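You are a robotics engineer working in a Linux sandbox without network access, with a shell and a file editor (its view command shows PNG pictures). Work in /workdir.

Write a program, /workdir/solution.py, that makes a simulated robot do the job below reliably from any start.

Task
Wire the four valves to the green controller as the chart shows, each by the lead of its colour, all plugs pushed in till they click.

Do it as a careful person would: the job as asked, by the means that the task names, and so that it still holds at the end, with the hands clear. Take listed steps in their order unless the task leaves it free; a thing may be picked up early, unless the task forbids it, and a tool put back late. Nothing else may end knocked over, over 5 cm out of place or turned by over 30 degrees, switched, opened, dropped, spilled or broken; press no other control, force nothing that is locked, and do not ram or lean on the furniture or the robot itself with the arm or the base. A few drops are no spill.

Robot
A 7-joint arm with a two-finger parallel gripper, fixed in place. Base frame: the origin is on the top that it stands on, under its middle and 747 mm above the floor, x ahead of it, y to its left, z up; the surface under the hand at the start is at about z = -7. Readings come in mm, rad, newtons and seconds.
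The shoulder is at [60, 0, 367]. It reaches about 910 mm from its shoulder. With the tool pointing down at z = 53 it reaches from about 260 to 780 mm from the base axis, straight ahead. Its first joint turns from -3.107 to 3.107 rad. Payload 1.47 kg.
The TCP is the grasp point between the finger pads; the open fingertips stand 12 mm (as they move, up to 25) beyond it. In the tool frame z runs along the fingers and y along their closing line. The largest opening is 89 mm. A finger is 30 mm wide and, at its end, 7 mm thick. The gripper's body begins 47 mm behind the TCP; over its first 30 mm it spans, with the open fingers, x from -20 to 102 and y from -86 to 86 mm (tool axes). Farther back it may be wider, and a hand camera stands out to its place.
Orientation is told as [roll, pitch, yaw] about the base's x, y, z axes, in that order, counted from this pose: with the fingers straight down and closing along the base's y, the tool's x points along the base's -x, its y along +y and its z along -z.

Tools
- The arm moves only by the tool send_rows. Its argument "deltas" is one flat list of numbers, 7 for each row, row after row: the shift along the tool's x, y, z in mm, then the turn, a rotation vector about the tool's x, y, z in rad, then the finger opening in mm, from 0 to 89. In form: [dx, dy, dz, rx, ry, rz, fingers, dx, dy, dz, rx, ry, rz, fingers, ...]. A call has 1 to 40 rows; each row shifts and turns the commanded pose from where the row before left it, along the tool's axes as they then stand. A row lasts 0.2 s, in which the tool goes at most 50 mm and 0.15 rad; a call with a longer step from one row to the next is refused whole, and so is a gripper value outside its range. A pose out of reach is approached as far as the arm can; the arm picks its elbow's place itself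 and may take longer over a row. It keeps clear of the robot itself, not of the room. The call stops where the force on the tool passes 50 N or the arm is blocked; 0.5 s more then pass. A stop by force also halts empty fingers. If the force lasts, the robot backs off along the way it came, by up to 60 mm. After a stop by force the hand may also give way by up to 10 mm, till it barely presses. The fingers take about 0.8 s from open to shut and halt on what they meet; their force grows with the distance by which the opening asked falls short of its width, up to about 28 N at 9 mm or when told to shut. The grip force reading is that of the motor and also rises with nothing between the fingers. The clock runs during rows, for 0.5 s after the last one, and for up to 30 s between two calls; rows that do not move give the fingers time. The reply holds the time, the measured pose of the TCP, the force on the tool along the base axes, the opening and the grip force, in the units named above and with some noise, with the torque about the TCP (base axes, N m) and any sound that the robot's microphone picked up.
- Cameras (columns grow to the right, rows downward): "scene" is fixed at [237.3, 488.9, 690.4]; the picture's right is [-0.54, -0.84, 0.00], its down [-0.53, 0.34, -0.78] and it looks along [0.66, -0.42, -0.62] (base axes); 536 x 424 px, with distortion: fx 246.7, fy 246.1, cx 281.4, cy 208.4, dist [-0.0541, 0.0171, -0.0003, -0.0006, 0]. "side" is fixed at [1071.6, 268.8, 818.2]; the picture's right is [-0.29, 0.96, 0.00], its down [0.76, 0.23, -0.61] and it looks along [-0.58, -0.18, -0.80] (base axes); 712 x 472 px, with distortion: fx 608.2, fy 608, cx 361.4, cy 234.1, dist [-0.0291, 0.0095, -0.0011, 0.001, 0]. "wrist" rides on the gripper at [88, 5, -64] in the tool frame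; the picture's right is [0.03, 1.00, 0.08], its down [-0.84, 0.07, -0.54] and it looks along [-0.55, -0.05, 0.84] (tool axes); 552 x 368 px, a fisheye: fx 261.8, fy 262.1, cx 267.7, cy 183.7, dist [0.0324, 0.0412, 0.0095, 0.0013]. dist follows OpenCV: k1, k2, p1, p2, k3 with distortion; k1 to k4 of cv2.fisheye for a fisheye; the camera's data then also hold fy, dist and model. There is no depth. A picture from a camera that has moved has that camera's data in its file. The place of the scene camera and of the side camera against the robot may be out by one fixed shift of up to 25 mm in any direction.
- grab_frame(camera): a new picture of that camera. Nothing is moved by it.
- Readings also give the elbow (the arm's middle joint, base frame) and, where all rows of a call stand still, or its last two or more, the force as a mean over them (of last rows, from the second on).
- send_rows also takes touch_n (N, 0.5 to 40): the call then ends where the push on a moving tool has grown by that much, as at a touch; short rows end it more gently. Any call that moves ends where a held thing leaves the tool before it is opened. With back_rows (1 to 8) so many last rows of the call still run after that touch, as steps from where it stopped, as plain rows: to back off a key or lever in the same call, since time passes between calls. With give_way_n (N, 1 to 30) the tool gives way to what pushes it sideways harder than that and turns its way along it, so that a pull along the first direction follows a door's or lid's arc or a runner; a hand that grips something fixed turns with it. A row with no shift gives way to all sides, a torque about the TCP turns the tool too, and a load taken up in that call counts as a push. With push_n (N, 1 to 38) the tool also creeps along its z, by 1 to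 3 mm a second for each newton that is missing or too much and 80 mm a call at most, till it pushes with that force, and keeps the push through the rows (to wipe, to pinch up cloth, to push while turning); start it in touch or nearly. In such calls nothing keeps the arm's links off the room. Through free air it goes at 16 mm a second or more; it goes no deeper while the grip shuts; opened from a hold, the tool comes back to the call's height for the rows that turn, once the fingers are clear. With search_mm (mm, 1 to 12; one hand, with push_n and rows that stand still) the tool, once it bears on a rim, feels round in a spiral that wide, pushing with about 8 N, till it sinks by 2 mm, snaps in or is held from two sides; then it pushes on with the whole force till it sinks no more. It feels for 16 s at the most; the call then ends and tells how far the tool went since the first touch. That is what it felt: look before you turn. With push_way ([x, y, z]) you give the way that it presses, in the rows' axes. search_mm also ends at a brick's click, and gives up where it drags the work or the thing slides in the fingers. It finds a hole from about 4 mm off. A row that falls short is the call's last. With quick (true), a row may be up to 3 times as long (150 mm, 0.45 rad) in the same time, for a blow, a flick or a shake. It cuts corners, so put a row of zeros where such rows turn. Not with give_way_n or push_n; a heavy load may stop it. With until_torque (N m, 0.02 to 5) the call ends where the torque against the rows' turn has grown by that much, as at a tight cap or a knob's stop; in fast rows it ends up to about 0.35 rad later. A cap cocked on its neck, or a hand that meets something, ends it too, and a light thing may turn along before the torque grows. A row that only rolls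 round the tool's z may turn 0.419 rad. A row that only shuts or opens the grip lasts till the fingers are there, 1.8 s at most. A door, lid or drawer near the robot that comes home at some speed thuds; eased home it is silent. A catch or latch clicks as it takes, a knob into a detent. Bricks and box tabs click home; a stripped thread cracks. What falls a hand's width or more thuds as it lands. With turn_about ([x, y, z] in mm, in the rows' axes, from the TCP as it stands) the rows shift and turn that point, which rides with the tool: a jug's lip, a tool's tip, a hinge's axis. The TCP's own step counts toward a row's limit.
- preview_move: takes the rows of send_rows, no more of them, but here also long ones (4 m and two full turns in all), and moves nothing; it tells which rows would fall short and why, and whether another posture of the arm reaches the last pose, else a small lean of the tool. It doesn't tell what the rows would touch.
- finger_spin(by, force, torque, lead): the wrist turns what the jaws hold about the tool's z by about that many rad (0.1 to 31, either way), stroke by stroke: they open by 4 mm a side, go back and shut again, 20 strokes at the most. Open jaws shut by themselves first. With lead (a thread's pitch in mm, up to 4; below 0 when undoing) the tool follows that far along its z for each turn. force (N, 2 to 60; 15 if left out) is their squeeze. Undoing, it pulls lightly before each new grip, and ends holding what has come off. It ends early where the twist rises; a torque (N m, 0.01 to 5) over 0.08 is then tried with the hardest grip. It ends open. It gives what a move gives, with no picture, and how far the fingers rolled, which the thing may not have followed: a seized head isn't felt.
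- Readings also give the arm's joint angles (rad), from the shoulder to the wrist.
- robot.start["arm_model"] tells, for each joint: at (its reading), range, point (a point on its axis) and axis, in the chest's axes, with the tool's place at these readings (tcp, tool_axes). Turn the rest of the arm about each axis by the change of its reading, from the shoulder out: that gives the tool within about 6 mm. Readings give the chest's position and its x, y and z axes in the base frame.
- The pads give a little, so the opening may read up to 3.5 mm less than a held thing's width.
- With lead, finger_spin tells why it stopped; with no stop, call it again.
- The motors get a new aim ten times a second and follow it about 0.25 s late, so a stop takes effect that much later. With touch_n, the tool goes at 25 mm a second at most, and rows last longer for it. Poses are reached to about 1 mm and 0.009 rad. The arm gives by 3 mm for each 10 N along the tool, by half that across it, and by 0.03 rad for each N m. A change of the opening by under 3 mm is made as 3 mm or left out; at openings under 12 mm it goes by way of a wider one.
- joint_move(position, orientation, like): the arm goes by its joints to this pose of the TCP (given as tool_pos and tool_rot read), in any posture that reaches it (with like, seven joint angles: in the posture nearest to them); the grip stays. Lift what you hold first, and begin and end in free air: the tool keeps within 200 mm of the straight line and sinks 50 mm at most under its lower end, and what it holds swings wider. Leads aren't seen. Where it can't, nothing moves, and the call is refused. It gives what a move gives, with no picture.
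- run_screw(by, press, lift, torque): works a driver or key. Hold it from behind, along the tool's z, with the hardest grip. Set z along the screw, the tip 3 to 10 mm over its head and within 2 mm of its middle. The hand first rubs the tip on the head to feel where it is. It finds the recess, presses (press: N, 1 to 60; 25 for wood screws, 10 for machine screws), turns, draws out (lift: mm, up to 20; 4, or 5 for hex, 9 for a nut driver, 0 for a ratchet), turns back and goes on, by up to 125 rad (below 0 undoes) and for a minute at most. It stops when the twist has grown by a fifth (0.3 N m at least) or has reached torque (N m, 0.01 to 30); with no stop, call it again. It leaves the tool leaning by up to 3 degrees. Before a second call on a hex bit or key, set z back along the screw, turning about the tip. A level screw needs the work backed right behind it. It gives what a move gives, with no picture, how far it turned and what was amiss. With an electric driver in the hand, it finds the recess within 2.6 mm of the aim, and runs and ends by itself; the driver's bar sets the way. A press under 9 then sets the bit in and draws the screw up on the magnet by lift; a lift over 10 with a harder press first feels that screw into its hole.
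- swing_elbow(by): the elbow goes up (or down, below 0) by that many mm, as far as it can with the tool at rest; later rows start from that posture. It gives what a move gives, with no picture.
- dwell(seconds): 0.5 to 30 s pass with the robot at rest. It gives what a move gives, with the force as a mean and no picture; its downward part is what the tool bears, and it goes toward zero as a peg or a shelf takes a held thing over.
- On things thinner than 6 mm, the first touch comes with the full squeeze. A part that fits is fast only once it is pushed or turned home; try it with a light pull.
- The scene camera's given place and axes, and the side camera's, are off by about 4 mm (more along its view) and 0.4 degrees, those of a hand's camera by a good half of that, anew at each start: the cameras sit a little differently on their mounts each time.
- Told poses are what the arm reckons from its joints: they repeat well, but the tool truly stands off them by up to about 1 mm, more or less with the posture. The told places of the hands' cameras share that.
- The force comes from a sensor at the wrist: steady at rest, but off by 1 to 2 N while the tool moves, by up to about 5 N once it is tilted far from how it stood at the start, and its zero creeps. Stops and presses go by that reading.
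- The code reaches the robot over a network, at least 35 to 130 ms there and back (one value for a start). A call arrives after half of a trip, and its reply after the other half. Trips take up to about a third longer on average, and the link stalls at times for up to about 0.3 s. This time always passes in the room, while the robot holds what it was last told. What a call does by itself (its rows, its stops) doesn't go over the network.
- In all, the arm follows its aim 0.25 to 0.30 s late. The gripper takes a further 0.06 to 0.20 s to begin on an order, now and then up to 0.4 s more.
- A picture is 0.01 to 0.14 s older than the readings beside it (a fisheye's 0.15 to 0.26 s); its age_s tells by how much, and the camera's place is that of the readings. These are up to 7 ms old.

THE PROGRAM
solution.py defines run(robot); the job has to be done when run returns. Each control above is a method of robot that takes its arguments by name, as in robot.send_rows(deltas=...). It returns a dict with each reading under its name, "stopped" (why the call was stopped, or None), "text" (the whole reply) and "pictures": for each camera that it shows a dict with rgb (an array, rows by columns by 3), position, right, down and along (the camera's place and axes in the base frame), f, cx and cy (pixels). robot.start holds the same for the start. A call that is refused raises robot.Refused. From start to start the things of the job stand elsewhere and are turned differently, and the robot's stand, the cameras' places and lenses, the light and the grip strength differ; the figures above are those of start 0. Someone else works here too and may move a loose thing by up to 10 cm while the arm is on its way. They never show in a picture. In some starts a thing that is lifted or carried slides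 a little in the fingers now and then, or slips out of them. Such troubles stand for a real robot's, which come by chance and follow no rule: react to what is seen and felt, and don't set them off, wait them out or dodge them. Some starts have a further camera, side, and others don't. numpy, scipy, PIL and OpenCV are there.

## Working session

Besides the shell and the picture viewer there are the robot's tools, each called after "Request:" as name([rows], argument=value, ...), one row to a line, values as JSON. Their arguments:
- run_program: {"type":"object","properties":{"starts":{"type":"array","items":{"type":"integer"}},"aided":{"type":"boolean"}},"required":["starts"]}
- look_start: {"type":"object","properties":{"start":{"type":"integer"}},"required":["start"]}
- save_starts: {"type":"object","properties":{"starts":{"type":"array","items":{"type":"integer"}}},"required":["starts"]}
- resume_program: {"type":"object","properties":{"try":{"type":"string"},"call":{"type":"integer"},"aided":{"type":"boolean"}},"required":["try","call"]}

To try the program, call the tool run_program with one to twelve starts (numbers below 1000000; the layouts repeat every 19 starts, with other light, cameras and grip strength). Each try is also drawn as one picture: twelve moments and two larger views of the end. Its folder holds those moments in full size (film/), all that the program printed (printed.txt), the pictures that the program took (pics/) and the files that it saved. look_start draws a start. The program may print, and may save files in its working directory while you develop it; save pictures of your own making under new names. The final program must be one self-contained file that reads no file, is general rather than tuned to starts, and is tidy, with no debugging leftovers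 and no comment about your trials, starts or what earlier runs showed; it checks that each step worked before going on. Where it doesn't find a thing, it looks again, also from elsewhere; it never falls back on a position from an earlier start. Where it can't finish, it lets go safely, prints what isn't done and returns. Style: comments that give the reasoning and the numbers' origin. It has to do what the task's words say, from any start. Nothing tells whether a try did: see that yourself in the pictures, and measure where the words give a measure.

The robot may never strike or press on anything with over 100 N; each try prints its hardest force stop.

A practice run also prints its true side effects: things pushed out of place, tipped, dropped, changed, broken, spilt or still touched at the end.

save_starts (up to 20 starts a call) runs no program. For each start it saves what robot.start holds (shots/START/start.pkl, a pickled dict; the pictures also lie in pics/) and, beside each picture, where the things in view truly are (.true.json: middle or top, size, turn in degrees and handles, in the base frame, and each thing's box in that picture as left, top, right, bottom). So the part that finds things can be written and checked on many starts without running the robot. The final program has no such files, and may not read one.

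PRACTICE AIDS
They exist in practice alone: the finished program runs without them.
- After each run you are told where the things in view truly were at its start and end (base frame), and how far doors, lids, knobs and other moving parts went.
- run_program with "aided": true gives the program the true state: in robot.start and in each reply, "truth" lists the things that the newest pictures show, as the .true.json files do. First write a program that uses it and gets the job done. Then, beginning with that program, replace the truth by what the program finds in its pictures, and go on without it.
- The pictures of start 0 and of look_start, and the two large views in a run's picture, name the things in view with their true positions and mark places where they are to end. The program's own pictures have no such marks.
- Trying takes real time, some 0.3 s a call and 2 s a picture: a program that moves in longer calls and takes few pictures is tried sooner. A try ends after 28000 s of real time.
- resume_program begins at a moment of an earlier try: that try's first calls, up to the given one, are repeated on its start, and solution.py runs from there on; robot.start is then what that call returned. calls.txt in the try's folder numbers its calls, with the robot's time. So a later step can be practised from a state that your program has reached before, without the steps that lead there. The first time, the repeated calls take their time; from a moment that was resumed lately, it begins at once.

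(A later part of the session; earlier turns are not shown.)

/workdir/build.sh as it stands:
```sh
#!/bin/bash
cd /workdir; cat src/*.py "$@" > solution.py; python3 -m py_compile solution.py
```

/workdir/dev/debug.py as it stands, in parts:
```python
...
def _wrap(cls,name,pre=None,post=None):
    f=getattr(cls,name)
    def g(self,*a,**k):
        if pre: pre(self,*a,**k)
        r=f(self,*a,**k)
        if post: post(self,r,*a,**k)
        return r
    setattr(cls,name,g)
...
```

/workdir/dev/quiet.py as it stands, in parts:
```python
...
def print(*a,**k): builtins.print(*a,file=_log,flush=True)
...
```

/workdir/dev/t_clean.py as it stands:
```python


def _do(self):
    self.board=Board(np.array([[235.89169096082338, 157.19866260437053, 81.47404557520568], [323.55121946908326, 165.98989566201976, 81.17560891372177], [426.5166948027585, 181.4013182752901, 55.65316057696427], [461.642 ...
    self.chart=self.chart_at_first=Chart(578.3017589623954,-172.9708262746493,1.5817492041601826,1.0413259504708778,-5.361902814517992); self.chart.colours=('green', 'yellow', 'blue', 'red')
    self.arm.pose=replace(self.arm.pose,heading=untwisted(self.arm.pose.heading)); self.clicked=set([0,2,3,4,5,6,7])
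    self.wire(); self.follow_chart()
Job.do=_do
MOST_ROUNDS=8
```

```bash
cd /workdir; sed -n 268,298p src/h_job.py; cat src/b_arm.py; ls runs | tail -12; ls runs/054_start20025; cat runs/054_start20025/printed.txt
```

```text
        def centring():
            """Under load the arm strays sideways.  A gripped plug tells that as a force, 1 N for each 0.15 mm."""
            return (0.15 * (arm.force - rest) + (0 if gripped else 0.8 * (goal - arm.place))) * FLAT

        for _ in range(36):
            load, off = arm.force[2] - rest[2], arm.place - goal
            loads.append(max([load, *loads]))
            heights.append(off[2])
            sunk = np.interp(4.0, loads, heights) - off[2]
            if arm.clicks > clicks:
                arm.nudge(-1.5 * UP)   # the click comes just before the bottom
                left = arm.place[2] - goal[2]
                # It sinks by 2.5 mm or more as it clicks, unless something lies under it.
                outcome = "home" if gripped or left < 0.8 or sunk + off[2] - left > 1.8 else "held up"
            elif gripped and load > 10 and sunk < min(0.14 * (load - 5), 2.5):
                outcome = "on the rim"   # in a socket it sinks by about 0.25 mm for each newton
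            elif not gripped and load > HARDEST_PUSH and off[2] < 0.8:
                outcome = "home"   # it had clicked unheard: before its click a plug stands 2 to 3 mm higher
            if outcome != "part way" or load > (GRIP_HOLDS if gripped else HARDEST_PUSH) or off[2] < -2:
                break
            arm.nudge(centring() - 1.5 * UP)
        for _ in range(5):
            if arm.force[2] - rest[2] > 4:
                arm.nudge(centring() + 0.35 * (arm.force[2] - rest[2]) * UP)
        return outcome

    def insert(self, index, seat):
        """Push the held plug in; True if it clicks.  The socket takes a pin up to 2 mm off, else feel around."""
        arm = self.arm
        between_pads = self.board.sockets[index] + 20 * UP
        for tip, aside in PROBES:
# --------------------------------------------------------------------- arm

ROW_MM, ROW_RAD, ROWS_A_CALL = 45.0, 0.13, 40   # just inside the limits of send_rows
OPEN = 89.0
SHOULDER = np.array([60.0, 0.0, 367.0])
WRIST_BACK, WRIST_ASIDE, ARM_LENGTH = 247.0, 76.0, 649.0   # from the TCP and from the shoulder, by the arm's model


def slack(pose):
    """How far the arm is from being straight.  An elbow that passes through straight does not come back by rows."""
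    x, y, z = (pose.place - SHOULDER) @ pose.axes
    return ARM_LENGTH - np.hypot(np.hypot(x, y) - WRIST_ASIDE, z - WRIST_BACK)


class Arm:
    """Moves to poses given in the base frame, and keeps the newest readings."""

    def __init__(self, robot):
        self.robot = robot
        self.mount_error = np.zeros(6)
        self.opening = OPEN
        self.clicks = 0
        self.pose = Pose(np.zeros(3), 0.0, 0.0)
        self._read(robot.start)

    def _read(self, reply, way=()):
        self.reply = reply
        self.place = np.array(reply["tool_pos"], float)
        self.axes = Rotation.from_euler("xyz", reply["tool_rot"]).as_matrix() @ FINGERS_DOWN
        self.force = np.array(reply.get("mean force", reply["ft_force"]), float)
        self.width = float(reply["gripper_width"])
        self.joints = np.array(reply["joint angles"], float)
        self.heard = " ".join(line for line in reply["text"].splitlines() if line.startswith("heard"))
        self.clicks += "snap" in self.heard or "click" in self.heard
        near = min(way, key=lambda pose: np.abs(pose.axes - self.axes).sum(), default=self.pose).heading
        rise = self.axes[2]   # of the tool's x, y and z
        self.pose = Pose(self.place, near + wrap(heading_of(self.axes[:, 0]) - near),
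                         np.arcsin(rise[0]), np.arctan2(-rise[1], -rise[2]))

    def _rows(self, way):
        return [[*(last.axes.T @ (pose.place - last.place)), *turn_of(last.axes.T @ pose.axes), self.opening]
                for last, pose in zip([self.pose, *way], way)]

    def _send(self, rows, way=(), touch=None):
        rows = rows + [[0.0] * 6 + [self.opening]] * 2   # the arm lags; two still rows also give a mean force
        options = {} if touch is None else {"touch_n": float(touch)}
        for first in range(0, len(rows), ROWS_A_CALL):
            deltas = np.ravel(rows[first:first + ROWS_A_CALL]).tolist()
            self._read(self.robot.send_rows(deltas=deltas, **options), way)
            if self.reply["stopped"]:
                return False
        return True

    def feel(self, *poses, touch=None, step=ROW_MM):
        """Go through these poses.  False where a touch or anything else stopped the tool."""
        if any(slack(pose) < 7 for pose in poses):
            raise Trouble("that is out of reach")
        way = steps_through([self.pose, *poses], step, ROW_RAD)
        return self._send(self._rows(way), way, touch)

    def go(self, *poses, **how):
        if not self.feel(*poses, **how) or np.linalg.norm(self.place - poses[-1].place) > 10:
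            raise Trouble(f"the hand did not get through ({self.reply['stopped']})")

    def nudge(self, shift):
        """Shift the commanded place, which under load is not the measured one."""
        self._send([[*(self.axes.T @ shift), 0.0, 0.0, 0.0, self.opening]])

    def fingers(self, opening):
        self.opening = min(float(opening), OPEN)
        self.nudge(np.zeros(3))

    def can_go(self, *poses):
        """The preview is asked in rows as fine as it takes: in long ones it may find a posture that the arm misses."""
        if min(map(slack, poses)) < 25:
            return False
        ways = (steps_through([self.pose, *poses], ROW_MM * times, ROW_RAD * times) for times in itertools.count(1))
        rows = self._rows(next(way for way in ways if len(way) <= ROWS_A_CALL))
        return "would fall short" not in self.robot.preview_move(deltas=np.ravel(rows).tolist())["text"]

    def swing(self, pose, like):
        """Go by the joints into the posture nearest to `like`."""
        angles = Rotation.from_matrix(pose.axes @ FINGERS_DOWN).as_euler("xyz").tolist()
        try:
            self._read(self.robot.joint_move(position=pose.place.tolist(), orientation=angles, like=like), [pose])
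        except self.robot.Refused:
            self.go(pose)
        if self.reply["stopped"]:
            raise Trouble(f"the arm did not get through ({self.reply['stopped']})")

    def look(self):
        self._read(self.robot.dwell(seconds=0.5))   # a picture is up to 0.26 s old, and the arm sways a little
        picture = self.robot.grab_frame(camera="wrist")["pictures"]["wrist"]
        return View(picture, self.place, self.axes).remount(self.mount_error)


053_start90
053_start94
054_start20025
054_start21028
054_start22006
054_start23019
054_start24031
054_start25005
054_start26013
054_start27021
054_start28011
054_start29019
calls.txt
film
film.png
pics
printed.txt
solution.py
Looking again: the hand did not get through (stopped in row 4: the force on the tool changed by as much as was asked; the commanded pose now lies on the row's line, as far along as the tool got).
Looking again: the hand did not get through (stopped in row 5: the force on the tool changed by as much as was asked; the commanded pose now lies on the row's line, as far along as the tool got).
All eight plugs have clicked and are seen in their sockets.
```

```bash
cd /workdir; cat dev/clean.py; cat dev/mkresume.py; cat dev/quiet.py; cat dev/debug.py; head -c 1500 runs/054_start20025/calls.txt; wc runs/054_start20025/calls.txt
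```

```text
"""Scenes of a run without debug files, from its pics."""
from plot import *
import json,os
class Clean:
    def __init__(s,run):
        s.d=f'/workdir/runs/{run}/pics'; s.N=sorted(int(os.path.basename(f).split('_')[0]) for f in glob.glob(s.d+'/*_wrist.json'))
        s.J={n:json.load(open(f'{s.d}/{n:03d}_wrist.json')) for n in s.N}
        ax=lambda j:np.column_stack([j['right'],j['down'],j['along']])
        if s.N[0]==0: s.N=s.N[1:]
        M=Pose(np.zeros(3),np.pi/2,deg(8)).axes.T@ax(s.J[s.N[0]])
        s.R={n:ax(s.J[n])@M.T for n in s.N}; s.p={n:np.array(s.J[n]['position'])-s.R[n]@[88,5,-64] for n in s.N}; s.e=np.zeros(6)
        S,s.e=fit_sockets([s.view(n) for n in s.N[1:8]],find_socket_pattern(s.view(s.N[0]))); s.B=Board(S)
        s.chart=find_chart(s.view(s.N[8]),s.B.origin[2])
        s.lean={n:np.degrees(np.arctan2(s.R[n][2,0],-s.R[n][2,2])) for n in s.N}; s.rounds=[]
        for n in s.N[8:]:
            if s.lean[n]<-44 and s.p[n][2]>200: s.rounds.append(([],[]))
            else: s.rounds[-1][not(s.p[n][2]>225 and s.lean[n]>15)].append(n)
        s.rounds=[r for r in s.rounds if r[0]]
    def view(s,n): return View(dict(s.J[n],rgb=cv2.imread(f'{s.d}/{n:03d}_wrist.png')[:,:,::-1]),s.p[n],s.R[n]).remount(s.e)
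    def fake(s,k,clicked=()):
        J=Job.__new__(Job); J.board=s.B; J.chart=s.chart; J.wiring=WIR; J.clicked=set(clicked); J.tried=defaultdict(list)
        return J,Scene([s.view(n) for n in s.rounds[k][0]],s.B,s.chart,s.B.origin[2])
if __name__=='__main__':
    C=Clean(sys.argv[1])
    if len(sys.argv)==2:
        for k,(sv,rest) in enumerate(C.rounds[:22]):
            J,sc=C.fake(k); print(k,sv[0],' '.join(f"{c[0]}{p.middle.round().astype(int).tolist()}{round(np.degrees(heading_of(p.way)))}" for c,P in sc.loose.items() for p in P).replace(', ',','),'|',len(rest),rest and (C.p[rest[0]].round().astype(int).tolist(),round(C.lean[rest[0]])))
    else:
        ims=[]
        for k in sys.argv[3].split(','):
            im=plot(C.fake(int(k))[1]); cv2.putText(im,k,(3,12),0,.4,(255,255,255)); ims.append(im)
        mont(ims,int(sys.argv[2]))
from clean import *
C=Clean(sys.argv[1]); ch=C.chart
open('/workdir/dev/t_clean.py','w').write(f'''

def _do(self):
    self.board=Board(np.array({C.B.sockets.tolist()})); self.arm.mount_error=np.array({C.e.tolist()}); self.wiring={WIR}; self.table_heights=[self.board.origin[2]]
    self.chart=self.chart_at_first=Chart({ch.foot[0]},{ch.foot[1]},{heading_of(ch.front)},{ch.scale},{ch.foot[2]}); self.chart.colours={ch.colours}
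    self.arm.pose=replace(self.arm.pose,heading=untwisted(self.arm.pose.heading)); self.clicked=set({sys.argv[2]})
    self.wire(); self.follow_chart()
Job.do=_do
MOST_ROUNDS={sys.argv[3]}
''')
import builtins, pickle
_log=open('log.txt','w') if __import__('os').getcwd()!='/workdir' else __import__('sys').stdout
def print(*a,**k): builtins.print(*a,file=_log,flush=True)
np.set_printoptions(suppress=True,precision=2,linewidth=200)

_n=[0]; _calls=open('trace.txt','w')
_read0=Arm._read
def _read(self,reply,way=()):
    _read0(self,reply,way)
    builtins.print(_n[0],reply.get('time_s'),self.place,np.degrees([self.pose.heading,self.pose.lean]).round(),'F',self.force,'w',self.width,'q',np.array(reply['joint angles']),reply.get('stopped'),self.heard,file=_calls,flush=True)
    if self.heard and 'snap' not in self.heard: print('  HEARD',self.heard)
Arm._read=_read
class _R:
    def __init__(s,r): s.r=r; s.start=r.start; s.Refused=r.Refused; s.last=None
    def __getattr__(s,k):
        def f(**a):
            _n[0]+=1; o=getattr(s.r,k)(**a)
            if k=='grab_frame': s.last=o
            if k=='preview_move': builtins.print(_n[0],'preview',o['text'][:200],file=_calls,flush=True)
            return o
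        return f
_look0=Arm.look; _k=[0]
def _look(self):
    v=_look0(self); o=self.robot.last; _k[0]+=1; v.k=_k[0]
    P=dict(o['pictures']['wrist']); P['rgb']=np.asarray(P['rgb'],np.uint8)
    pickle.dump(dict(P=P,R=self.axes,p=self.place,e=self.mount_error,truth=o.get('truth'),call=_n[0]),open(f'v{_k[0]:03d}.pkl','wb'))
    s=''
    for t in o.get('truth') or []:
        l=(np.array(t['centre'])-self.place)@self.axes if 'centre' in t else None
        if t['name'].endswith('plug') and np.linalg.norm(l)<55: s+=f" true {t['name']} {l.round(1)} tilt {t.get('tilt')}"
    if self.opening<80 or _k[0]>9: print(f'    [v{_k[0]} call {_n[0]}]'+s)
    return v
Arm.look=_look
_sv=Job.survey
def _survey(self,*a):
    pickle.dump(dict(S=self.board.sockets,e=self.arm.mount_error,chart=self.chart.__dict__,wiring=self.wiring),open('job.pkl','wb'))
    print('SURVEY call',_n[0],'t',self.arm.reply['time_s'],sorted(self.clicked)); sc=_sv(self,*a)
    print('  loose',{c[0]:[(*p.middle.round().astype(int).tolist(),round(np.degrees(heading_of(p.way)))) for p in P] for c,P in sc.loose.items()})
    return sc
Job.survey=_survey
def _wrap(cls,name,pre=None,post=None):
    f=getattr(cls,name)
    def g(self,*a,**k):
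        if pre: pre(self,*a,**k)
        r=f(self,*a,**k)
        if post: post(self,r,*a,**k)
        return r
    setattr(cls,name,g)
_g=lambda g:f'{g.corner.round()} {np.degrees([g.heading,g.lean]).round()} {g.opening:.0f} {g.side}'+(f' TILT {np.degrees(g.tilt):.0f}' if g.tilt else '')
_wrap(Job,'plug_in',lambda s,sc,p,g,i:print('plug in',p.colour,i,p.middle.round(),_g(g)))
_wrap(Job,'lay_out',lambda s,sc,h,o,ch:print('lay?',h[0].plug.colour if h else None,len(h),ch),lambda s,r,*a:r and print('laid out',s.tried[a[1][0].plug.colour][-1].round()))
_wrap(Job,'approach',lambda s,g:print('  approach',_g(g)))
_wrap(Job,'close_on',None,lambda s,r,sc,g:print('  closed',_g(g),round(s.arm.place[2]-.8-g.pose.place[2],1),s.arm.width))
_L=[]
_wrap(Job,'push_chart',lambda s,*a,**k:_L.clear(),lambda s,r,p,g,o,k:print('free: push',p.place.round(),g[:2].round(),o,r,'call',_n[0],*(','.join(map(str,l)) for l in (_L[::-1][:24:3][::-1] if o else _L[-1:]))))
_wrap(Arm,'nudge',None,lambda s,r,sh:_L.append((*s.place[:2].round().astype(int).tolist(),round(float(np.linalg.norm(s.force))),round(s.width))))
_wrap(Scene,'caught_in_chart',None,lambda s,r:r and print('free: CAUGHT',r))
_chp=cord_hides_pin
def cord_hides_pin(*a):
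    r=_chp(*a)
    if r: print('free: HOOKED')
    return r
_wrap(Job,'as_seen',None,lambda s,r,h,v:print('  in hand',r.middle-h.middle,s.arm.width,'centre',r.middle+4.5*s.board.scale*r.way))
_wrap(Job,'press_by_shoulder',lambda s,*a:print('  shoulder'))
_wrap(Job,'press_again',lambda s,i:print('press again',i))
_wrap(Job,'plugs_seen',None,lambda s,r:print('FILLED',np.array([r[i] for i in range(8)])))
_wrap(Job,'pin_is_caught',None,lambda s,r:print('free: caught',r,'call',_n[0]))
_wrap(Job,'follow_chart',lambda s:setattr(s,'_c',s.chart),lambda s,r:np.linalg.norm(s.chart.foot-s._c.foot)>4 and print('free: chart',(s.chart.foot-s._c.foot).round(),round(np.degrees(heading_of(s.chart.front)))))
_pr=[None]
_wrap(Job,'press',lambda s,goal,gripped:_pr.__setitem__(0,(goal,s.arm.force)),lambda s,r,*a,**k:(_pr.__setitem__(0,None),print('  ->',r)))
_wrap(Arm,'nudge',None,lambda s,r,sh:_pr[0] and sh[2]<0 and print('   push',s.place-_pr[0][0],s.force-_pr[0][1],s.width,s.heard))
_run0=run
def run(robot):
    try: _run0(_R(robot))
    except Exception:
        import traceback; print(traceback.format_exc())
1 1.4 s send_rows
2 6.6 s joint_move
3 7.7 s dwell
4 7.7 s grab_frame
5 10.8 s send_rows
6 11.8 s dwell
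7 11.8 s grab_frame
8 13.8 s send_rows
9 14.9 s dwell
10 14.9 s grab_frame
11 16.7 s send_rows
12 17.8 s dwell
13 17.8 s grab_frame
14 20.0 s send_rows
15 21.0 s dwell
16 21.1 s grab_frame
17 23.5 s send_rows
18 24.5 s dwell
19 24.5 s grab_frame
20 27.6 s send_rows
21 28.6 s dwell
22 28.6 s grab_frame
23 33.4 s send_rows
24 34.5 s dwell
25 34.5 s grab_frame
26 38.3 s send_rows
27 39.3 s dwell
28 39.4 s grab_frame
29 41.9 s send_rows
30 43.0 s joint_move
31 45.4 s send_rows
32 46.4 s dwell
33 46.4 s grab_frame
34 49.6 s send_rows
35 50.7 s dwell
36 50.7 s grab_frame
37 52.5 s send_rows
38 53.6 s dwell
39 53.6 s grab_frame
40 56.4 s send_rows
41 57.5 s dwell
42 57.5 s grab_frame
43 59.3 s send_rows
44 60.3 s dwell
45 60.4 s grab_frame
46 62.2 s send_rows
47 63.1 s preview_move
48 67.0 s send_rows
49 70.2 s send_rows
50 71.3 s dwell
51 71.3 s grab_frame
52 74.5 s send_rows
53 76.1 s send_rows
54 79.1 s send_rows
55 80.2 s send_rows
56 81.8 s send_rows
57 83.5 s send_rows
58 86.7 s send_rows
59 87.7 s dwell
60 87.7 s grab_frame
61 87.8 s preview_move
62 87.8 s preview_move
63 94.0 s send_rows
64 101.5 s send_rows
65 112.4 s send_rows
66 116.7 s send_rows
67 118.7 s send_rows
68 119.8 s dwell
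69 119.8 s grab_frame
70 121.2 s send_rows
71 122.8 s send_rows
72 124.0 s send_rows
73 125.2 s send_rows
74 126.3 s send_rows
75 127.5 s send_rows
76 128.7 s send_rows
77 129.9 s send_rows 1144  4576 25339 runs/054_start20025/calls.txt
```

```bash
cd /workdir/dev; timeout 500 python3 clean.py 054_start20025
```

```text
0 44 r[338,55,2]164 r[848,139,2]11 y[693,28,2]37 y[209,-43,2]-111 g[707,-46,2]-22 g[218,-127,2]127 b[295,-55,2]157 b[814,114,3]21 | 3 ([330, -29, 79], 50)
1 115 r[338,55,2]164 r[849,139,3]9 y[710,44,2]-2 y[207,-43,2]-109 g[706,-46,2]-22 g[218,-127,2]128 b[824,118,2]24 | 1 ([796, 66, 81], 25)
2 157 r[338,55,2]164 r[848,139,2]12 y[685,-3,2]30 y[208,-43,2]-112 g[707,-45,2]-21 g[218,-127,2]127 b[667,13,2]15 | 1 ([632, -37, 79], 0)
3 196 r[339,55,2]165 r[848,138,2]11 y[686,-3,2]29 y[208,-44,2]-111 g[708,-45,2]-20 g[218,-127,2]128 b[629,5,2]14 | 3 ([617, -37, 77], 57)
4 267 r[339,56,2]165 r[848,138,2]12 y[406,19,2]-125 y[693,-24,2]85 g[710,-45,3]-15 g[218,-127,2]129 | 1 ([661, 57, 81], 25)
5 305 r[418,55,2]-177 r[710,110,2]54 y[443,41,4]-108 y[694,-24,3]82 g[711,-46,3]-15 g[218,-127,2]129 | 1 ([702, 29, 94], 0)
6 343 r[417,53,2]-172 r[742,55,2]85 y[443,41,4]-109 y[695,-24,3]82 g[717,-48,5]9 g[218,-127,2]128 | 1 ([766, -17, 80], 40)
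7 380 r[417,53,3]-174 r[768,-85,2]27 y[443,41,3]-109 y[696,-24,2]82 g[712,-46,3]-14 g[217,-127,2]128 | 1 ([786, -119, 89], 25)
8 417 r[418,53,2]-174 r[759,-86,2]23 y[443,41,4]-109 y[697,-26,2]80 g[712,-49,3]-17 g[218,-127,2]128 | 1 ([734, -30, 89], 25)
9 453 r[417,54,2]-172 r[765,-88,2]30 y[442,42,3]-110 y[749,11,2]42 g[713,-49,2]-12 g[218,-127,2]129 | 3 ([759, -32, 80], 43)
10 544 r[417,58,3]-171 r[768,-89,2]22 y[435,46,2]-141 y[646,126,12]113 g[714,-48,2]-13 g[217,-127,2]129 | 3 ([685, -79, 78], 57)
11 606 r[417,57,3]-173 r[728,-98,2]21 y[434,45,2]-147 g[375,-101,2]-168 | 3 ([405, -139, 77], 57)
12 667 r[417,57,4]-172 r[748,-102,2]13 y[433,46,2]-147 | 1 ([757, -138, 89], 25)
13 703 r[416,57,3]-171 r[758,-66,2]26 y[433,46,2]-147 | 1 ([776, -99, 89], 25)
14 739 r[416,57,4]-171 r[750,12,2]56 y[433,46,2]-147 | 1 ([782, -9, 89], 25)
15 775 r[416,57,3]-171 r[709,7,2]63 y[433,46,2]-147 | 1 ([743, -10, 85], 0)
16 811 r[416,58,3]-171 r[637,-60,2]29 y[433,46,2]-146 | 1 ([654, -93, 85], 0)
17 846 r[416,57,4]-171 r[639,-79,2]18 y[433,46,2]-146 | 3 ([606, -44, 80], 43)
18 906 r[415,60,4]-175 y[431,47,2]-146 | 1 ([514, 81, 136], 0)
19 942 r[415,60,3]-177 y[432,48,2]-152 | 1 ([519, 68, 144], 0)
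20 978 r[415,73,4]178 y[430,59,2]-161 | 1 ([543, 18, 85], 0)
21 1014 r[623,85,5]36 y[559,-31,2]-160 | 1 ([578, 8, 81], 25)
```

View /workdir/runs/054_start20025/film.png

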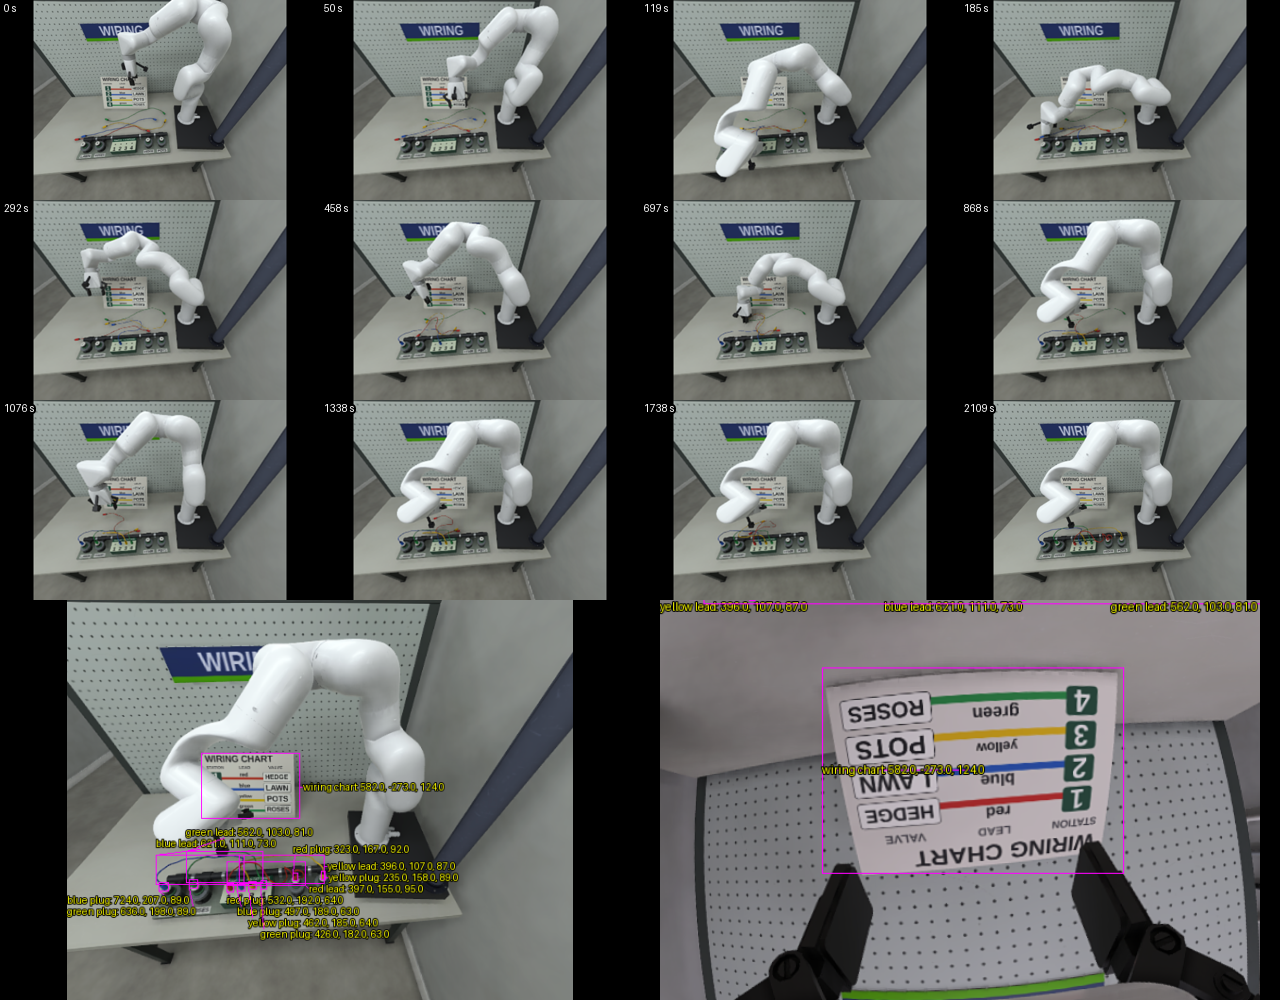

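```bash
cd /workdir/dev; sed -i 's/for k,(sv,rest) in enumerate(C.rounds\[:22\]):/for k,(sv,rest) in list(enumerate(C.rounds))[int(os.environ.get("K0",0)):][:22]:/' clean.py; K0=21 timeout 500 python3 clean.py 054_start20025; python3 - <<'E'
L=[l.split() for l in open('/workdir/runs/054_start20025/calls.txt')]
s=''
for l in L:
    if int(l[0])>=590:
        k=l[3]
        if k=='joint_move': s+=f'\n{l[0]}({l[1]}s) J'
        else: s+={'send_rows':'r','dwell':'','grab_frame':'G','preview_move':'p'}.get(k,k)
print(s)
E
```

```text
21 1014 r[623,85,5]36 y[559,-31,2]-160 | 1 ([578, 8, 81], 25)
22 1049 r[712,-32,2]7 r[553,-10,47]-116 y[560,-30,4]-159 | 3 ([695, -72, 77], 57)
23 1108 y[559,-31,2]-160 | 1 ([574, -71, 86], 0)
24 1144 y[391,-42,2]-175 | 7 ([418, -83, 77], 57)
rrrrrrrrrrrrr
603(1076.1s) JrGrGrGrGrGrprrGrrrrrrrrrrrrr
638(1141.4s) JrGrGrGrGrGrprrGrrrrrrrrrrrrr
673(1207.4s) JrGrGrGrGrGrprrGrrrrrrrrrrrrr
708(1270.7s) JrGrGrGrGrGrprrGrrrrrrrrrrrrr
743(1335.2s) JrGrGrGrGrGrprrGrrrrrrrrrrrrr
778(1397.0s) JrGrGrGrGrGrprrGrrrrrrrGpprrrrrGrrrrrrrrrrrrrrrrrr
836(1500.5s) JrGrGrGrGrGrprrGrrrrrrrrrrrrr
871(1581.6s) JrGrGrGrGrGrprrGrrrrrrrrrrrrr
906(1663.7s) JrGrGrGrGrGrprrGrrrrrrrrrrrrr
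941(1736.0s) JrGrGrGrGrGrprrGrrrrrrrrrrrrr
976(1806.5s) JrGrGrGrGrGrprrGrrrrrrrGpprrrrrGrrrrrrrrrrrrrrrrrr
1034(1914.0s) JrGrGrGrGrGrprrGrrrrrrrrrrrrr
1069(1983.1s) JrGrGrGrGrGrprrGrrrrrrrGpprrrrrGrrrrrrrrrrrrrrrrrrrGrGrGrGrr
1141(2105.9s) JrG
```

```bash
cd /workdir; cp solution.py dev/solution_v14.py; cat > solution.py <<'E'
def run(robot):
    print(robot.start['text'][:600])
    r=robot.grab_frame(camera='scene')
    for t in r.get('truth') or []:
        if 'plug' in t['name']: print({k:v for k,v in t.items() if k!='box'})
E
```

```text
(no output)
```

Request:
resume_program(try="054_start20025", call=1033, aided=true)

```text
start 20025: the program ran to its end; ended at 1913 s after 1 calls; force stops 0; side effects: none; picture: runs/055_start20025/film.png
truly, at the start (base frame, mm): red lead middle [591.0, 68.0, -3.0]; red plug middle [852.0, 140.0, 1.0], turned 101.0 degrees; red plug middle [334.0, 56.0, 1.0], turned 80.0 degrees; blue lead middle [554.0, 14.0, -3.0]; blue plug middle [818.0, 115.0, 1.0], turned 115.0 degrees; blue plug middle [291.0, -54.0, 1.0], turned -118.0 degrees; yellow lead middle [439.0, 8.0, -3.0]; yellow plug middle [698.0, 31.0, 1.0], turned 131.0 degrees; yellow plug middle [208.0, -47.0, 1.0], turned 159.0 degrees; green lead middle [456.0, -121.0, -3.0]; green plug middle [711.0, -47.0, 1.0], turned -117.0 degrees; green plug middle [216.0, -123.0, 1.0], turned -146.0 degrees; wiring chart middle [582.0, -273.0, 124.0], turned -179.0 degrees
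truly, at the end (base frame, mm): red lead middle [397.0, 155.0, 96.0]; red plug middle [532.0, 192.0, 64.0], turned 82.0 degrees; red plug middle [323.0, 167.0, 92.0], turned 5.0 degrees; blue lead middle [636.0, 123.0, 62.0]; blue plug middle [724.0, 207.0, 89.0], turned -23.0 degrees; blue plug middle [497.0, 189.0, 63.0], turned 94.0 degrees; yellow lead middle [609.0, 99.0, 47.0]; yellow plug middle [462.0, 185.0, 64.0], turned -78.0 degrees; yellow plug middle [555.0, -32.0, 1.0], turned -69.0 degrees; green lead middle [563.0, 114.0, 66.0]; green plug middle [636.0, 198.0, 89.0], turned -84.0 degrees; green plug middle [426.0, 182.0, 63.0], turned 147.0 degrees; wiring chart middle [582.0, -273.0, 124.0], turned -179.0 degrees
time_s: 1912.9
tool_pos: [575.0, 45.2, 243.4]
tool_rot: [-0.003, 0.005, -1.471]
ft_force: [-0.5, -1.0, -0.5]
mean force: [0.04, -1.27, -0.47]
wrist_torque: [0.15, -0.07, 0.03]
gripper_width: 88.8
gripper_force: 0.1
joint angles: [0.162, 0.251, -0.082, 1.977, 0.033, 0.92, -1.607]
elbow: [181.9, 15.9, 638.2]
joints allow a turn about the tool's z of: [5.236, -1.571]
chest position: [-0.2, -0.0, 367.1]
chest axes: [[1.0, 0.0, 0.0], [0.0, 1.0, 0.0], [0.0, 0.0, 1.0]]
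{'name': 'red plug', 'centre': [532.0, 192.0, 64.0], 'size': [14.0, 14.0, 35.0], 'yaw': 82.0, 'tilt': 1, 'foot_top_z': [46.0, 81.0]}
{'name': 'red plug', 'centre': [323.0, 167.0, 92.0], 'size': [14.0, 14.0, 35.0], 'yaw': 5.0, 'tilt': 3, 'foot_top_z': [74.0, 110.0]}
{'name': 'blue plug', 'centre': [724.0, 207.0, 89.0], 'size': [14.0, 14.0, 35.0], 'yaw': -23.0, 'tilt': 1, 'foot_top_z': [71.0, 106.0]}
{'name': 'blue plug', 'centre': [497.0, 189.0, 63.0], 'size': [14.0, 14.0, 35.0], 'yaw': 94.0, 'tilt': 1, 'foot_top_z': [46.0, 81.0]}
{'name': 'yellow plug', 'centre': [462.0, 185.0, 64.0], 'size': [14.0, 14.0, 35.0], 'yaw': -78.0, 'tilt': 1, 'foot_top_z': [46.0, 81.0]}
{'name': 'yellow plug', 'centre': [555.0, -32.0, 1.0], 'size': [14.0, 14.0, 35.0], 'yaw': -69.0, 'tilt': 90, 'foot_top_z': [-8.0, 11.0]}
{'name': 'green plug', 'centre': [636.0, 198.0, 89.0], 'size': [14.0, 14.0, 35.0], 'yaw': -84.0, 'tilt': 2, 'foot_top_z': [71.0, 106.0]}
{'name': 'green plug', 'centre': [426.0, 182.0, 63.0], 'size': [14.0, 14.0, 35.0], 'yaw': 147.0, 'tilt': 0, 'foot_top_z': [46.0, 81.0]}
```

```bash
cd /workdir; sed -n 1006,1034p runs/054_start20025/calls.txt | tr '\n' ';'; cd dev; python3 mkresume.py 054_start20025 "[2,3,4,5,6,7]" 1; cd ..; ./build.sh dev/quiet.py dev/debug.py dev/t_clean.py; cat dev/t_clean.py | cut -c1-400
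```

```text
1006 1851.7 s grab_frame;1007 1851.8 s preview_move;1008 1851.8 s preview_move;1009 1858.3 s send_rows;1010 1869.2 s send_rows;1011 1880.2 s send_rows;1012 1883.5 s send_rows;1013 1885.5 s send_rows;1014 1886.6 s dwell;1015 1886.6 s grab_frame;1016 1888.0 s send_rows;1017 1889.6 s send_rows;1018 1890.8 s send_rows;1019 1891.9 s send_rows;1020 1893.1 s send_rows;1021 1894.3 s send_rows;1022 1895.5 s send_rows;1023 1896.6 s send_rows;1024 1897.8 s send_rows;1025 1899.0 s send_rows;1026 1900.1 s send_rows;1027 1901.3 s send_rows;1028 1902.5 s send_rows;1029 1903.7 s send_rows;1030 1905.0 s send_rows;1031 1908.3 s send_rows;1032 1910.5 s send_rows;1033 1912.9 s send_rows;1034 1914.0 s joint_move;

def _do(self):
    self.board=Board(np.array([[235.90301033876392, 157.0700650569379, 80.79408248328205], [323.8172018437951, 166.08770374576068, 81.06821399379777], [426.69974793097765, 181.49882610867562, 55.75247391570162], [461.8493426598927, 184.99109680489155, 55.6727253803101], [496.9774885243423, 188.46793308913362, 55.64035810851693], [532.1189220369315, 191.95937752888986, 55.58397360012498], [636.1313
    self.chart=self.chart_at_first=Chart(579.4311998037431,-171.30768450460522,1.5724594761072563,1.0412732015030932,-5.485720212577666); self.chart.colours=('green', 'yellow', 'blue', 'red')
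    self.arm.pose=replace(self.arm.pose,heading=untwisted(self.arm.pose.heading)); self.clicked=set([2,3,4,5,6,7])
    self.wire(); self.follow_chart()
Job.do=_do
MOST_ROUNDS=1
```

Request:
resume_program(try="054_start20025", call=974, aided=true)

```text
start 20025: the program ran to its end; ended at 1884 s after 40 calls; force stops 0; side effects: none; picture: runs/056_start20025/film.png
truly, at the start (base frame, mm): red lead middle [591.0, 68.0, -3.0]; red plug middle [852.0, 140.0, 1.0], turned 101.0 degrees; red plug middle [334.0, 56.0, 1.0], turned 80.0 degrees; blue lead middle [554.0, 14.0, -3.0]; blue plug middle [818.0, 115.0, 1.0], turned 115.0 degrees; blue plug middle [291.0, -54.0, 1.0], turned -118.0 degrees; yellow lead middle [439.0, 8.0, -3.0]; yellow plug middle [698.0, 31.0, 1.0], turned 131.0 degrees; yellow plug middle [208.0, -47.0, 1.0], turned 159.0 degrees; green lead middle [456.0, -121.0, -3.0]; green plug middle [711.0, -47.0, 1.0], turned -117.0 degrees; green plug middle [216.0, -123.0, 1.0], turned -146.0 degrees; wiring chart middle [582.0, -273.0, 124.0], turned -179.0 degrees
truly, at the end (base frame, mm): red lead middle [542.0, 38.0, 39.0]; red plug middle [532.0, 192.0, 64.0], turned 83.0 degrees; red plug middle [667.0, -32.0, 2.0], turned -87.0 degrees; blue lead middle [636.0, 119.0, 65.0]; blue plug middle [724.0, 207.0, 89.0], turned -23.0 degrees; blue plug middle [497.0, 189.0, 63.0], turned 94.0 degrees; yellow lead middle [532.0, 65.0, 40.0]; yellow plug middle [462.0, 185.0, 64.0], turned -78.0 degrees; yellow plug middle [387.0, -48.0, 3.0], turned -96.0 degrees; green lead middle [563.0, 112.0, 68.0]; green plug middle [636.0, 198.0, 89.0], turned -84.0 degrees; green plug middle [426.0, 182.0, 63.0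], turned 147.0 degrees; wiring chart middle [582.0, -273.0, 124.0], turned -179.0 degrees
```

```bash
cd /workdir; sed -e '/self.wire()/c\    arm=self.arm; goal=arm.pose.shifted(-(PIN_LENGTH+6)*UP); arm.look()\n    arm.feel(goal.shifted((PIN_LENGTH + 1) * UP), touch=2, step=2); print("felt",arm.place-goal.place,np.degrees([goal.heading,goal.lean]),PIN_LENGTH)\n    o=self.press(goal.place,gripped=True); arm.look(); self.finish_plug(1,goal,o=="home"); arm.look()' dev/t_clean.py > dev/t_ins.py
cat >> dev/t_ins.py <<'E'
def _t(s,r,*a,**k):
    for t in s.reply.get('truth') or []:
        if t['name']=='red plug' and t['centre'][0]<400: print('        true',t['centre'],t['tilt'],t['foot_top_z'],'F',s.force,'w',s.width,s.heard)
_wrap(Arm,'_send',None,_t)
E
./build.sh dev/quiet.py dev/debug.py dev/t_ins.py
```

```text
(no output)
```

Request:
resume_program(try="054_start20025", call=1016, aided=true)

```text
start 20025: the program ran to its end; ended at 1945 s after 44 calls; force stops 0; side effects: none; picture: runs/057_start20025/film.png
truly, at the start (base frame, mm): red lead middle [591.0, 68.0, -3.0]; red plug middle [852.0, 140.0, 1.0], turned 101.0 degrees; red plug middle [334.0, 56.0, 1.0], turned 80.0 degrees; blue lead middle [554.0, 14.0, -3.0]; blue plug middle [818.0, 115.0, 1.0], turned 115.0 degrees; blue plug middle [291.0, -54.0, 1.0], turned -118.0 degrees; yellow lead middle [439.0, 8.0, -3.0]; yellow plug middle [698.0, 31.0, 1.0], turned 131.0 degrees; yellow plug middle [208.0, -47.0, 1.0], turned 159.0 degrees; green lead middle [456.0, -121.0, -3.0]; green plug middle [711.0, -47.0, 1.0], turned -117.0 degrees; green plug middle [216.0, -123.0, 1.0], turned -146.0 degrees; wiring chart middle [582.0, -273.0, 124.0], turned -179.0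 degrees
truly, at the end (base frame, mm): red lead middle [412.0, 164.0, 66.0]; red plug middle [532.0, 192.0, 64.0], turned 82.0 degrees; red plug middle [285.0, 178.0, 14.0], turned 166.0 degrees; blue lead middle [636.0, 123.0, 61.0]; blue plug middle [724.0, 207.0, 89.0], turned -23.0 degrees; blue plug middle [497.0, 189.0, 63.0], turned 94.0 degrees; yellow lead middle [609.0, 99.0, 46.0]; yellow plug middle [462.0, 185.0, 64.0], turned -78.0 degrees; yellow plug middle [555.0, -32.0, 1.0], turned -69.0 degrees; green lead middle [563.0, 114.0, 66.0]; green plug middle [636.0, 198.0, 89.0], turned -84.0 degrees; green plug middle [426.0, 182.0, 63.0], turned 147.0 degrees
```

```bash
cd /workdir; cat runs/057_start20025/log.txt
```

```text
        true [285.0, 178.0, 14.0] 85 [2.0, 25.0] F [-0.83 -0.54 -0.68] w 88.8 
felt [0.6 0.8 9.5] [ 96.   -33.12] 9.0
        true [285.0, 178.0, 14.0] 85 [2.0, 25.0] F [-0.8  -0.77 -0.97] w 88.8 
   push [0.5 0.4 8.1] [ 0.03 -0.23 -0.29] 88.8 
        true [285.0, 178.0, 14.0] 85 [2.0, 25.0] F [-1.01 -0.79 -0.73] w 88.8 
   push [0.5 0.5 6.3] [-0.18 -0.25 -0.05] 88.8 
        true [285.0, 178.0, 14.0] 85 [2.0, 25.0] F [-1.15 -0.58 -0.89] w 88.8 
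   push [0.3 0.4 5. ] [-0.32 -0.04 -0.21] 88.8 
        true [285.0, 178.0, 14.0] 85 [2.0, 25.0] F [-1.11 -0.51 -1.08] w 88.8 
   push [0.1 0.5 3.8] [-0.28  0.03 -0.4 ] 88.8 
        true [285.0, 178.0, 14.0] 85 [2.0, 25.0] F [-1.19 -0.62 -0.81] w 88.8 
   push [0.1 0.3 1.6] [-0.36 -0.08 -0.13] 88.8 
        true [285.0, 178.0, 14.0] 85 [2.0, 25.0] F [-0.99 -0.71 -0.71] w 88.8 
   push [0.  0.2 0.6] [-0.16 -0.17 -0.03] 88.8 
        true [285.0, 178.0, 14.0] 85 [2.0, 25.0] F [-1.07 -0.7  -0.96] w 88.8 
   push [ 0.   0.  -0.7] [-0.24 -0.16 -0.28] 88.8 
        true [285.0, 178.0, 14.0] 85 [2.0, 25.0] F [-1.26 -0.53 -1.  ] w 88.8 
   push [ 0.1  0.4 -3. ] [-0.43  0.01 -0.32] 88.8 
  -> part way
        true [285.0, 178.0, 14.0] 85 [2.0, 25.0] F [-1.29 -0.48 -1.06] w 20.7 
  shoulder
        true [285.0, 178.0, 14.0] 85 [2.0, 25.0] F [-0.55 -0.77 -0.56] w 20.7 
        true [285.0, 178.0, 14.0] 85 [2.0, 25.0] F [-0.61 -0.81 -0.62] w 5.6 
        true [285.0, 178.0, 14.0] 85 [2.0, 25.0] F [-0.4  -0.77 -0.62] w 5.6 
   push [ 0.68  0.01 10.25] [0.21 0.04 0.  ] 5.6 
        true [285.0, 178.0, 14.0] 85 [2.0, 25.0] F [-0.13 -1.01 -0.59] w 5.6 
   push [-0.32 -0.09  7.95] [ 0.48 -0.2   0.03] 5.6 
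        true [285.0, 178.0, 14.0] 85 [2.0, 25.0] F [-0.29 -0.74 -0.37] w 5.6 
   push [-0.12  0.01  6.75] [0.32 0.07 0.25] 5.6 
        true [285.0, 178.0, 14.0] 85 [2.0, 25.0] F [-0.32 -1.05 -0.43] w 5.6 
   push [0.18 0.01 5.65] [ 0.29 -0.24  0.19] 5.6 
        true [285.0, 178.0, 14.0] 85 [2.0, 25.0] F [-0.56 -0.98 -0.35] w 5.6 
   push [0.28 0.41 4.25] [ 0.05 -0.17  0.27] 5.6 
        true [285.0, 178.0, 14.0] 85 [2.0, 25.0] F [-0.38 -1.07 -0.72] w 5.6 
   push [0.08 0.21 2.45] [ 0.23 -0.26 -0.1 ] 5.6 
        true [285.0, 178.0, 14.0] 85 [2.0, 25.0] F [-0.44 -0.63 -0.76] w 5.6 
   push [ 0.08 -0.89  1.25] [ 0.17  0.18 -0.14] 5.6 
        true [285.0, 178.0, 14.0] 85 [2.0, 25.0] F [-0.34 -1.04 -0.51] w 5.6 
   push [-0.12 -0.09 -1.05] [ 0.27 -0.23  0.11] 5.6 
        true [285.0, 178.0, 14.0] 85 [2.0, 25.0] F [-0.34 -0.84 -0.53] w 5.6 
   push [-0.12 -0.19 -1.75] [ 0.27 -0.03  0.09] 5.6 
        true [285.0, 178.0, 14.0] 85 [2.0, 25.0] F [-0.39 -0.98 -0.59] w 5.6 
   push [ 0.08 -0.19 -3.25] [ 0.22 -0.17  0.03] 5.6 
  -> part way
        true [285.0, 178.0, 14.0] 85 [2.0, 25.0] F [-0.44 -1.01 -0.62] w 5.6 
        true [285.0, 178.0, 14.0] 85 [2.0, 25.0] F [-0.32 -0.89 -0.62] w 20.7 
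  shoulder
        true [285.0, 178.0, 14.0] 85 [2.0, 25.0] F [-0.45 -0.82 -0.53] w 20.7 
        true [285.0, 178.0, 14.0] 85 [2.0, 25.0] F [-0.42 -0.83 -0.56] w 5.6 
        true [285.0, 178.0, 14.0] 85 [2.0, 25.0] F [-0.36 -0.99 -0.47] w 5.6 
   push [-0.22  0.11  9.25] [ 0.06 -0.16  0.09] 5.6 
        true [285.0, 178.0, 14.0] 85 [2.0, 25.0] F [-0.07 -0.89 -0.35] w 5.6 
   push [-0.02  0.11  8.15] [ 0.35 -0.06  0.21] 5.6 
        true [285.0, 178.0, 14.0] 85 [2.0, 25.0] F [-0.29 -1.07 -0.39] w 5.6 
   push [0.18 0.31 5.95] [ 0.13 -0.24  0.17] 5.6 
        true [285.0, 178.0, 14.0] 85 [2.0, 25.0] F [-0.02 -1.25 -0.46] w 5.6 
   push [ 0.28 -0.69  4.75] [ 0.4  -0.42  0.1 ] 5.6 
        true [285.0, 178.0, 14.0] 85 [2.0, 25.0] F [-0.29 -1.04 -0.46] w 5.6 
   push [-0.12  0.11  3.85] [ 0.13 -0.21  0.1 ] 5.6 
        true [285.0, 178.0, 14.0] 85 [2.0, 25.0] F [-0.47 -1.12 -0.52] w 5.6 
   push [-0.42  0.01  1.65] [-0.05 -0.29  0.04] 5.6 
        true [285.0, 178.0, 14.0] 85 [2.0, 25.0] F [-0.63 -1.17 -0.48] w 5.6 
   push [-0.02  0.21  0.45] [-0.21 -0.34  0.08] 5.6 
        true [285.0, 178.0, 14.0] 85 [2.0, 25.0] F [-0.62 -0.89 -0.3 ] w 5.6 
   push [-0.02  0.11 -0.65] [-0.2  -0.06  0.26] 5.6 
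        true [285.0, 178.0, 14.0] 85 [2.0, 25.0] F [-0.57 -0.8  -0.57] w 5.6 
   push [-0.12 -0.79 -2.65] [-0.15  0.03 -0.01] 5.6 
  -> part way
        true [285.0, 178.0, 14.0] 85 [2.0, 25.0] F [-0.26 -1.11 -0.9 ] w 5.6 
        true [285.0, 178.0, 14.0] 85 [2.0, 25.0] F [-0.24 -1.09 -0.99] w 20.7 
        true [285.0, 178.0, 14.0] 85 [2.0, 25.0] F [-1.14 -0.59 -0.66] w 20.7 
        true [285.0, 178.0, 14.0] 85 [2.0, 25.0] F [-0.25 -0.99 -0.42] w 20.7 
Stopping: the plug did not click.
        true [285.0, 178.0, 14.0] 85 [2.0, 25.0] F [-0.07 -1.04 -0.54] w 26.9 
Not done: these leads are not plugged in at both ends: red, yellow.
```

```bash
cd /workdir; sed -i 's/    arm=self.arm; goal=/    arm=self.arm; arm.opening=0.0; goal=/' dev/t_ins.py; ./build.sh dev/quiet.py dev/debug.py dev/t_ins.py
```

```text
(no output)
```

Request:
resume_program(try="054_start20025", call=1016, aided=true)

```text
start 20025: the program ran to its end; ended at 1919 s after 24 calls; force stops 0; side effects: none; picture: runs/058_start20025/film.png
truly, at the start (base frame, mm): red lead middle [591.0, 68.0, -3.0]; red plug middle [852.0, 140.0, 1.0], turned 101.0 degrees; red plug middle [334.0, 56.0, 1.0], turned 80.0 degrees; blue lead middle [554.0, 14.0, -3.0]; blue plug middle [818.0, 115.0, 1.0], turned 115.0 degrees; blue plug middle [291.0, -54.0, 1.0], turned -118.0 degrees; yellow lead middle [439.0, 8.0, -3.0]; yellow plug middle [698.0, 31.0, 1.0], turned 131.0 degrees; yellow plug middle [208.0, -47.0, 1.0], turned 159.0 degrees; green lead middle [456.0, -121.0, -3.0]; green plug middle [711.0, -47.0, 1.0], turned -117.0 degrees; green plug middle [216.0, -123.0, 1.0], turned -146.0 degrees; wiring chart middle [582.0, -273.0, 124.0], turned -179.0 degrees
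truly, at the end (base frame, mm): red lead middle [395.0, 148.0, 89.0]; red plug middle [532.0, 192.0, 64.0], turned 82.0 degrees; red plug middle [323.0, 165.0, 92.0], turned 13.0 degrees; blue lead middle [636.0, 123.0, 61.0]; blue plug middle [724.0, 207.0, 89.0], turned -23.0 degrees; blue plug middle [497.0, 189.0, 63.0], turned 94.0 degrees; yellow lead middle [609.0, 99.0, 46.0]; yellow plug middle [462.0, 185.0, 64.0], turned -78.0 degrees; yellow plug middle [555.0, -32.0, 1.0], turned -69.0 degrees; green lead middle [563.0, 114.0, 66.0]; green plug middle [636.0, 198.0, 89.0], turned -84.0 degrees; green plug middle [426.0, 182.0, 63.0], turned 147.0 degrees
```

```bash
cd /workdir; cat runs/058_start20025/log.txt
```

```text
    [v1 call 2] true red plug [-3.9 -0.  29.8] tilt 1
        true [324.0, 166.0, 98.0] 1 [81.0, 116.0] F [-0.86 -0.72 -0.54] w 14.3 
felt [-0.1  0.4  9.2] [ 96.   -33.12] 9.0
        true [323.0, 166.0, 97.0] 0 [80.0, 115.0] F [-2.46 -0.96  0.32] w 14.3 
   push [-0.6  0.   8.3] [-1.6  -0.24  0.86] 14.3 
        true [323.0, 166.0, 96.0] 0 [79.0, 114.0] F [-2.85 -1.53  2.02] w 14.3 
   push [-0.3  0.4  7.1] [-1.99 -0.81  2.56] 14.3 
        true [323.0, 166.0, 95.0] 0 [78.0, 113.0] F [-2.96 -1.56  2.93] w 14.3 
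   push [-0.3  0.5  6. ] [-2.1  -0.84  3.47] 14.3 
        true [323.0, 166.0, 95.0] 0 [77.0, 112.0] F [-3.31 -1.67  4.49] w 14.3 
   push [-0.5  0.6  5.3] [-2.45 -0.95  5.03] 14.3 
        true [323.0, 166.0, 94.0] 0 [76.0, 111.0] F [-4.12 -0.95  6.47] w 14.3 
   push [-0.1  0.3  4.5] [-3.26 -0.23  7.01] 14.3 
        true [323.0, 166.0, 93.0] 1 [76.0, 111.0] F [-2.59 -1.5   8.59] w 14.3 
   push [-0.5  0.7  3.9] [-1.73 -0.78  9.13] 14.3 
        true [323.0, 166.0, 92.0] 1 [75.0, 110.0] F [-2.81 -1.45 10.42] w 14.3 
   push [-0.3  0.4  2.8] [-1.95 -0.73 10.96] 14.3 
        true [323.0, 166.0, 91.0] 1 [74.0, 109.0] F [-3.12 -1.82 11.83] w 14.3 
   push [-0.5  0.7  2.3] [-2.26 -1.1  12.37] 14.3 
        true [323.0, 167.0, 91.0] 2 [73.0, 108.0] F [-1.71 -1.05 12.36] w 14.3 
   push [-0.2  1.3  1.2] [-0.85 -0.33 12.9 ] 14.3 
        true [323.0, 167.0, 91.0] 3 [73.0, 108.0] F [-2.66 -1.01 16.84] w 14.3 
   push [0.  1.7 1. ] [-1.8  -0.29 17.38] 14.3 
        true [323.0, 167.0, 91.0] 4 [73.0, 109.0] F [-1.74 -1.89 19.48] w 14.3 
   push [-0.2  2.1  0.7] [-0.88 -1.17 20.02] 14.3 
        true [323.0, 167.0, 91.0] 5 [73.0, 109.0] F [-2.28 -1.22 21.83] w 14.3 
   push [-0.2  2.3  0.4] [-1.42 -0.5  22.37] 14.3 
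        true [323.0, 167.0, 90.0] 5 [72.0, 109.0] F [-2.63 -1.44 24.07] w 14.3 
   push [-0.2  2.7 -0.4] [-1.77 -0.72 24.61] 14.3 
        true [323.0, 167.0, 90.0] 6 [72.0, 109.0] F [-2.31 -1.34 24.13] w 14.3 
   push [-0.7  2.9 -2.1] [-1.45 -0.62 24.67] 14.3 
        true [323.0, 167.0, 91.0] 4 [73.0, 109.0] F [2.39 3.58 0.02] w 14.3 
  -> part way
    [v2 call 20] true red plug [-6.9 -0.7 27.2] tilt 4
        true [323.0, 167.0, 91.0] 4 [73.0, 109.0] F [-0.94 -0.57 -0.7 ] w 21.6 
  shoulder
        true [323.0, 165.0, 92.0] 3 [74.0, 110.0] F [-0.5 -0.6 -1. ] w 21.6 
Stopping: the hand did not get through (stopped in row 6: the force on the tool changed by as much as was asked; the commanded pose now lies on the row's line, as far along as the tool got).
        true [323.0, 165.0, 92.0] 3 [74.0, 110.0] F [-0.15 -0.46 -1.17] w 27.2 
        true [323.0, 165.0, 92.0] 3 [74.0, 110.0] F [-0.15 -0.95 -0.34] w 27.7 
Not done: these leads are not plugged in at both ends: red, yellow.
```

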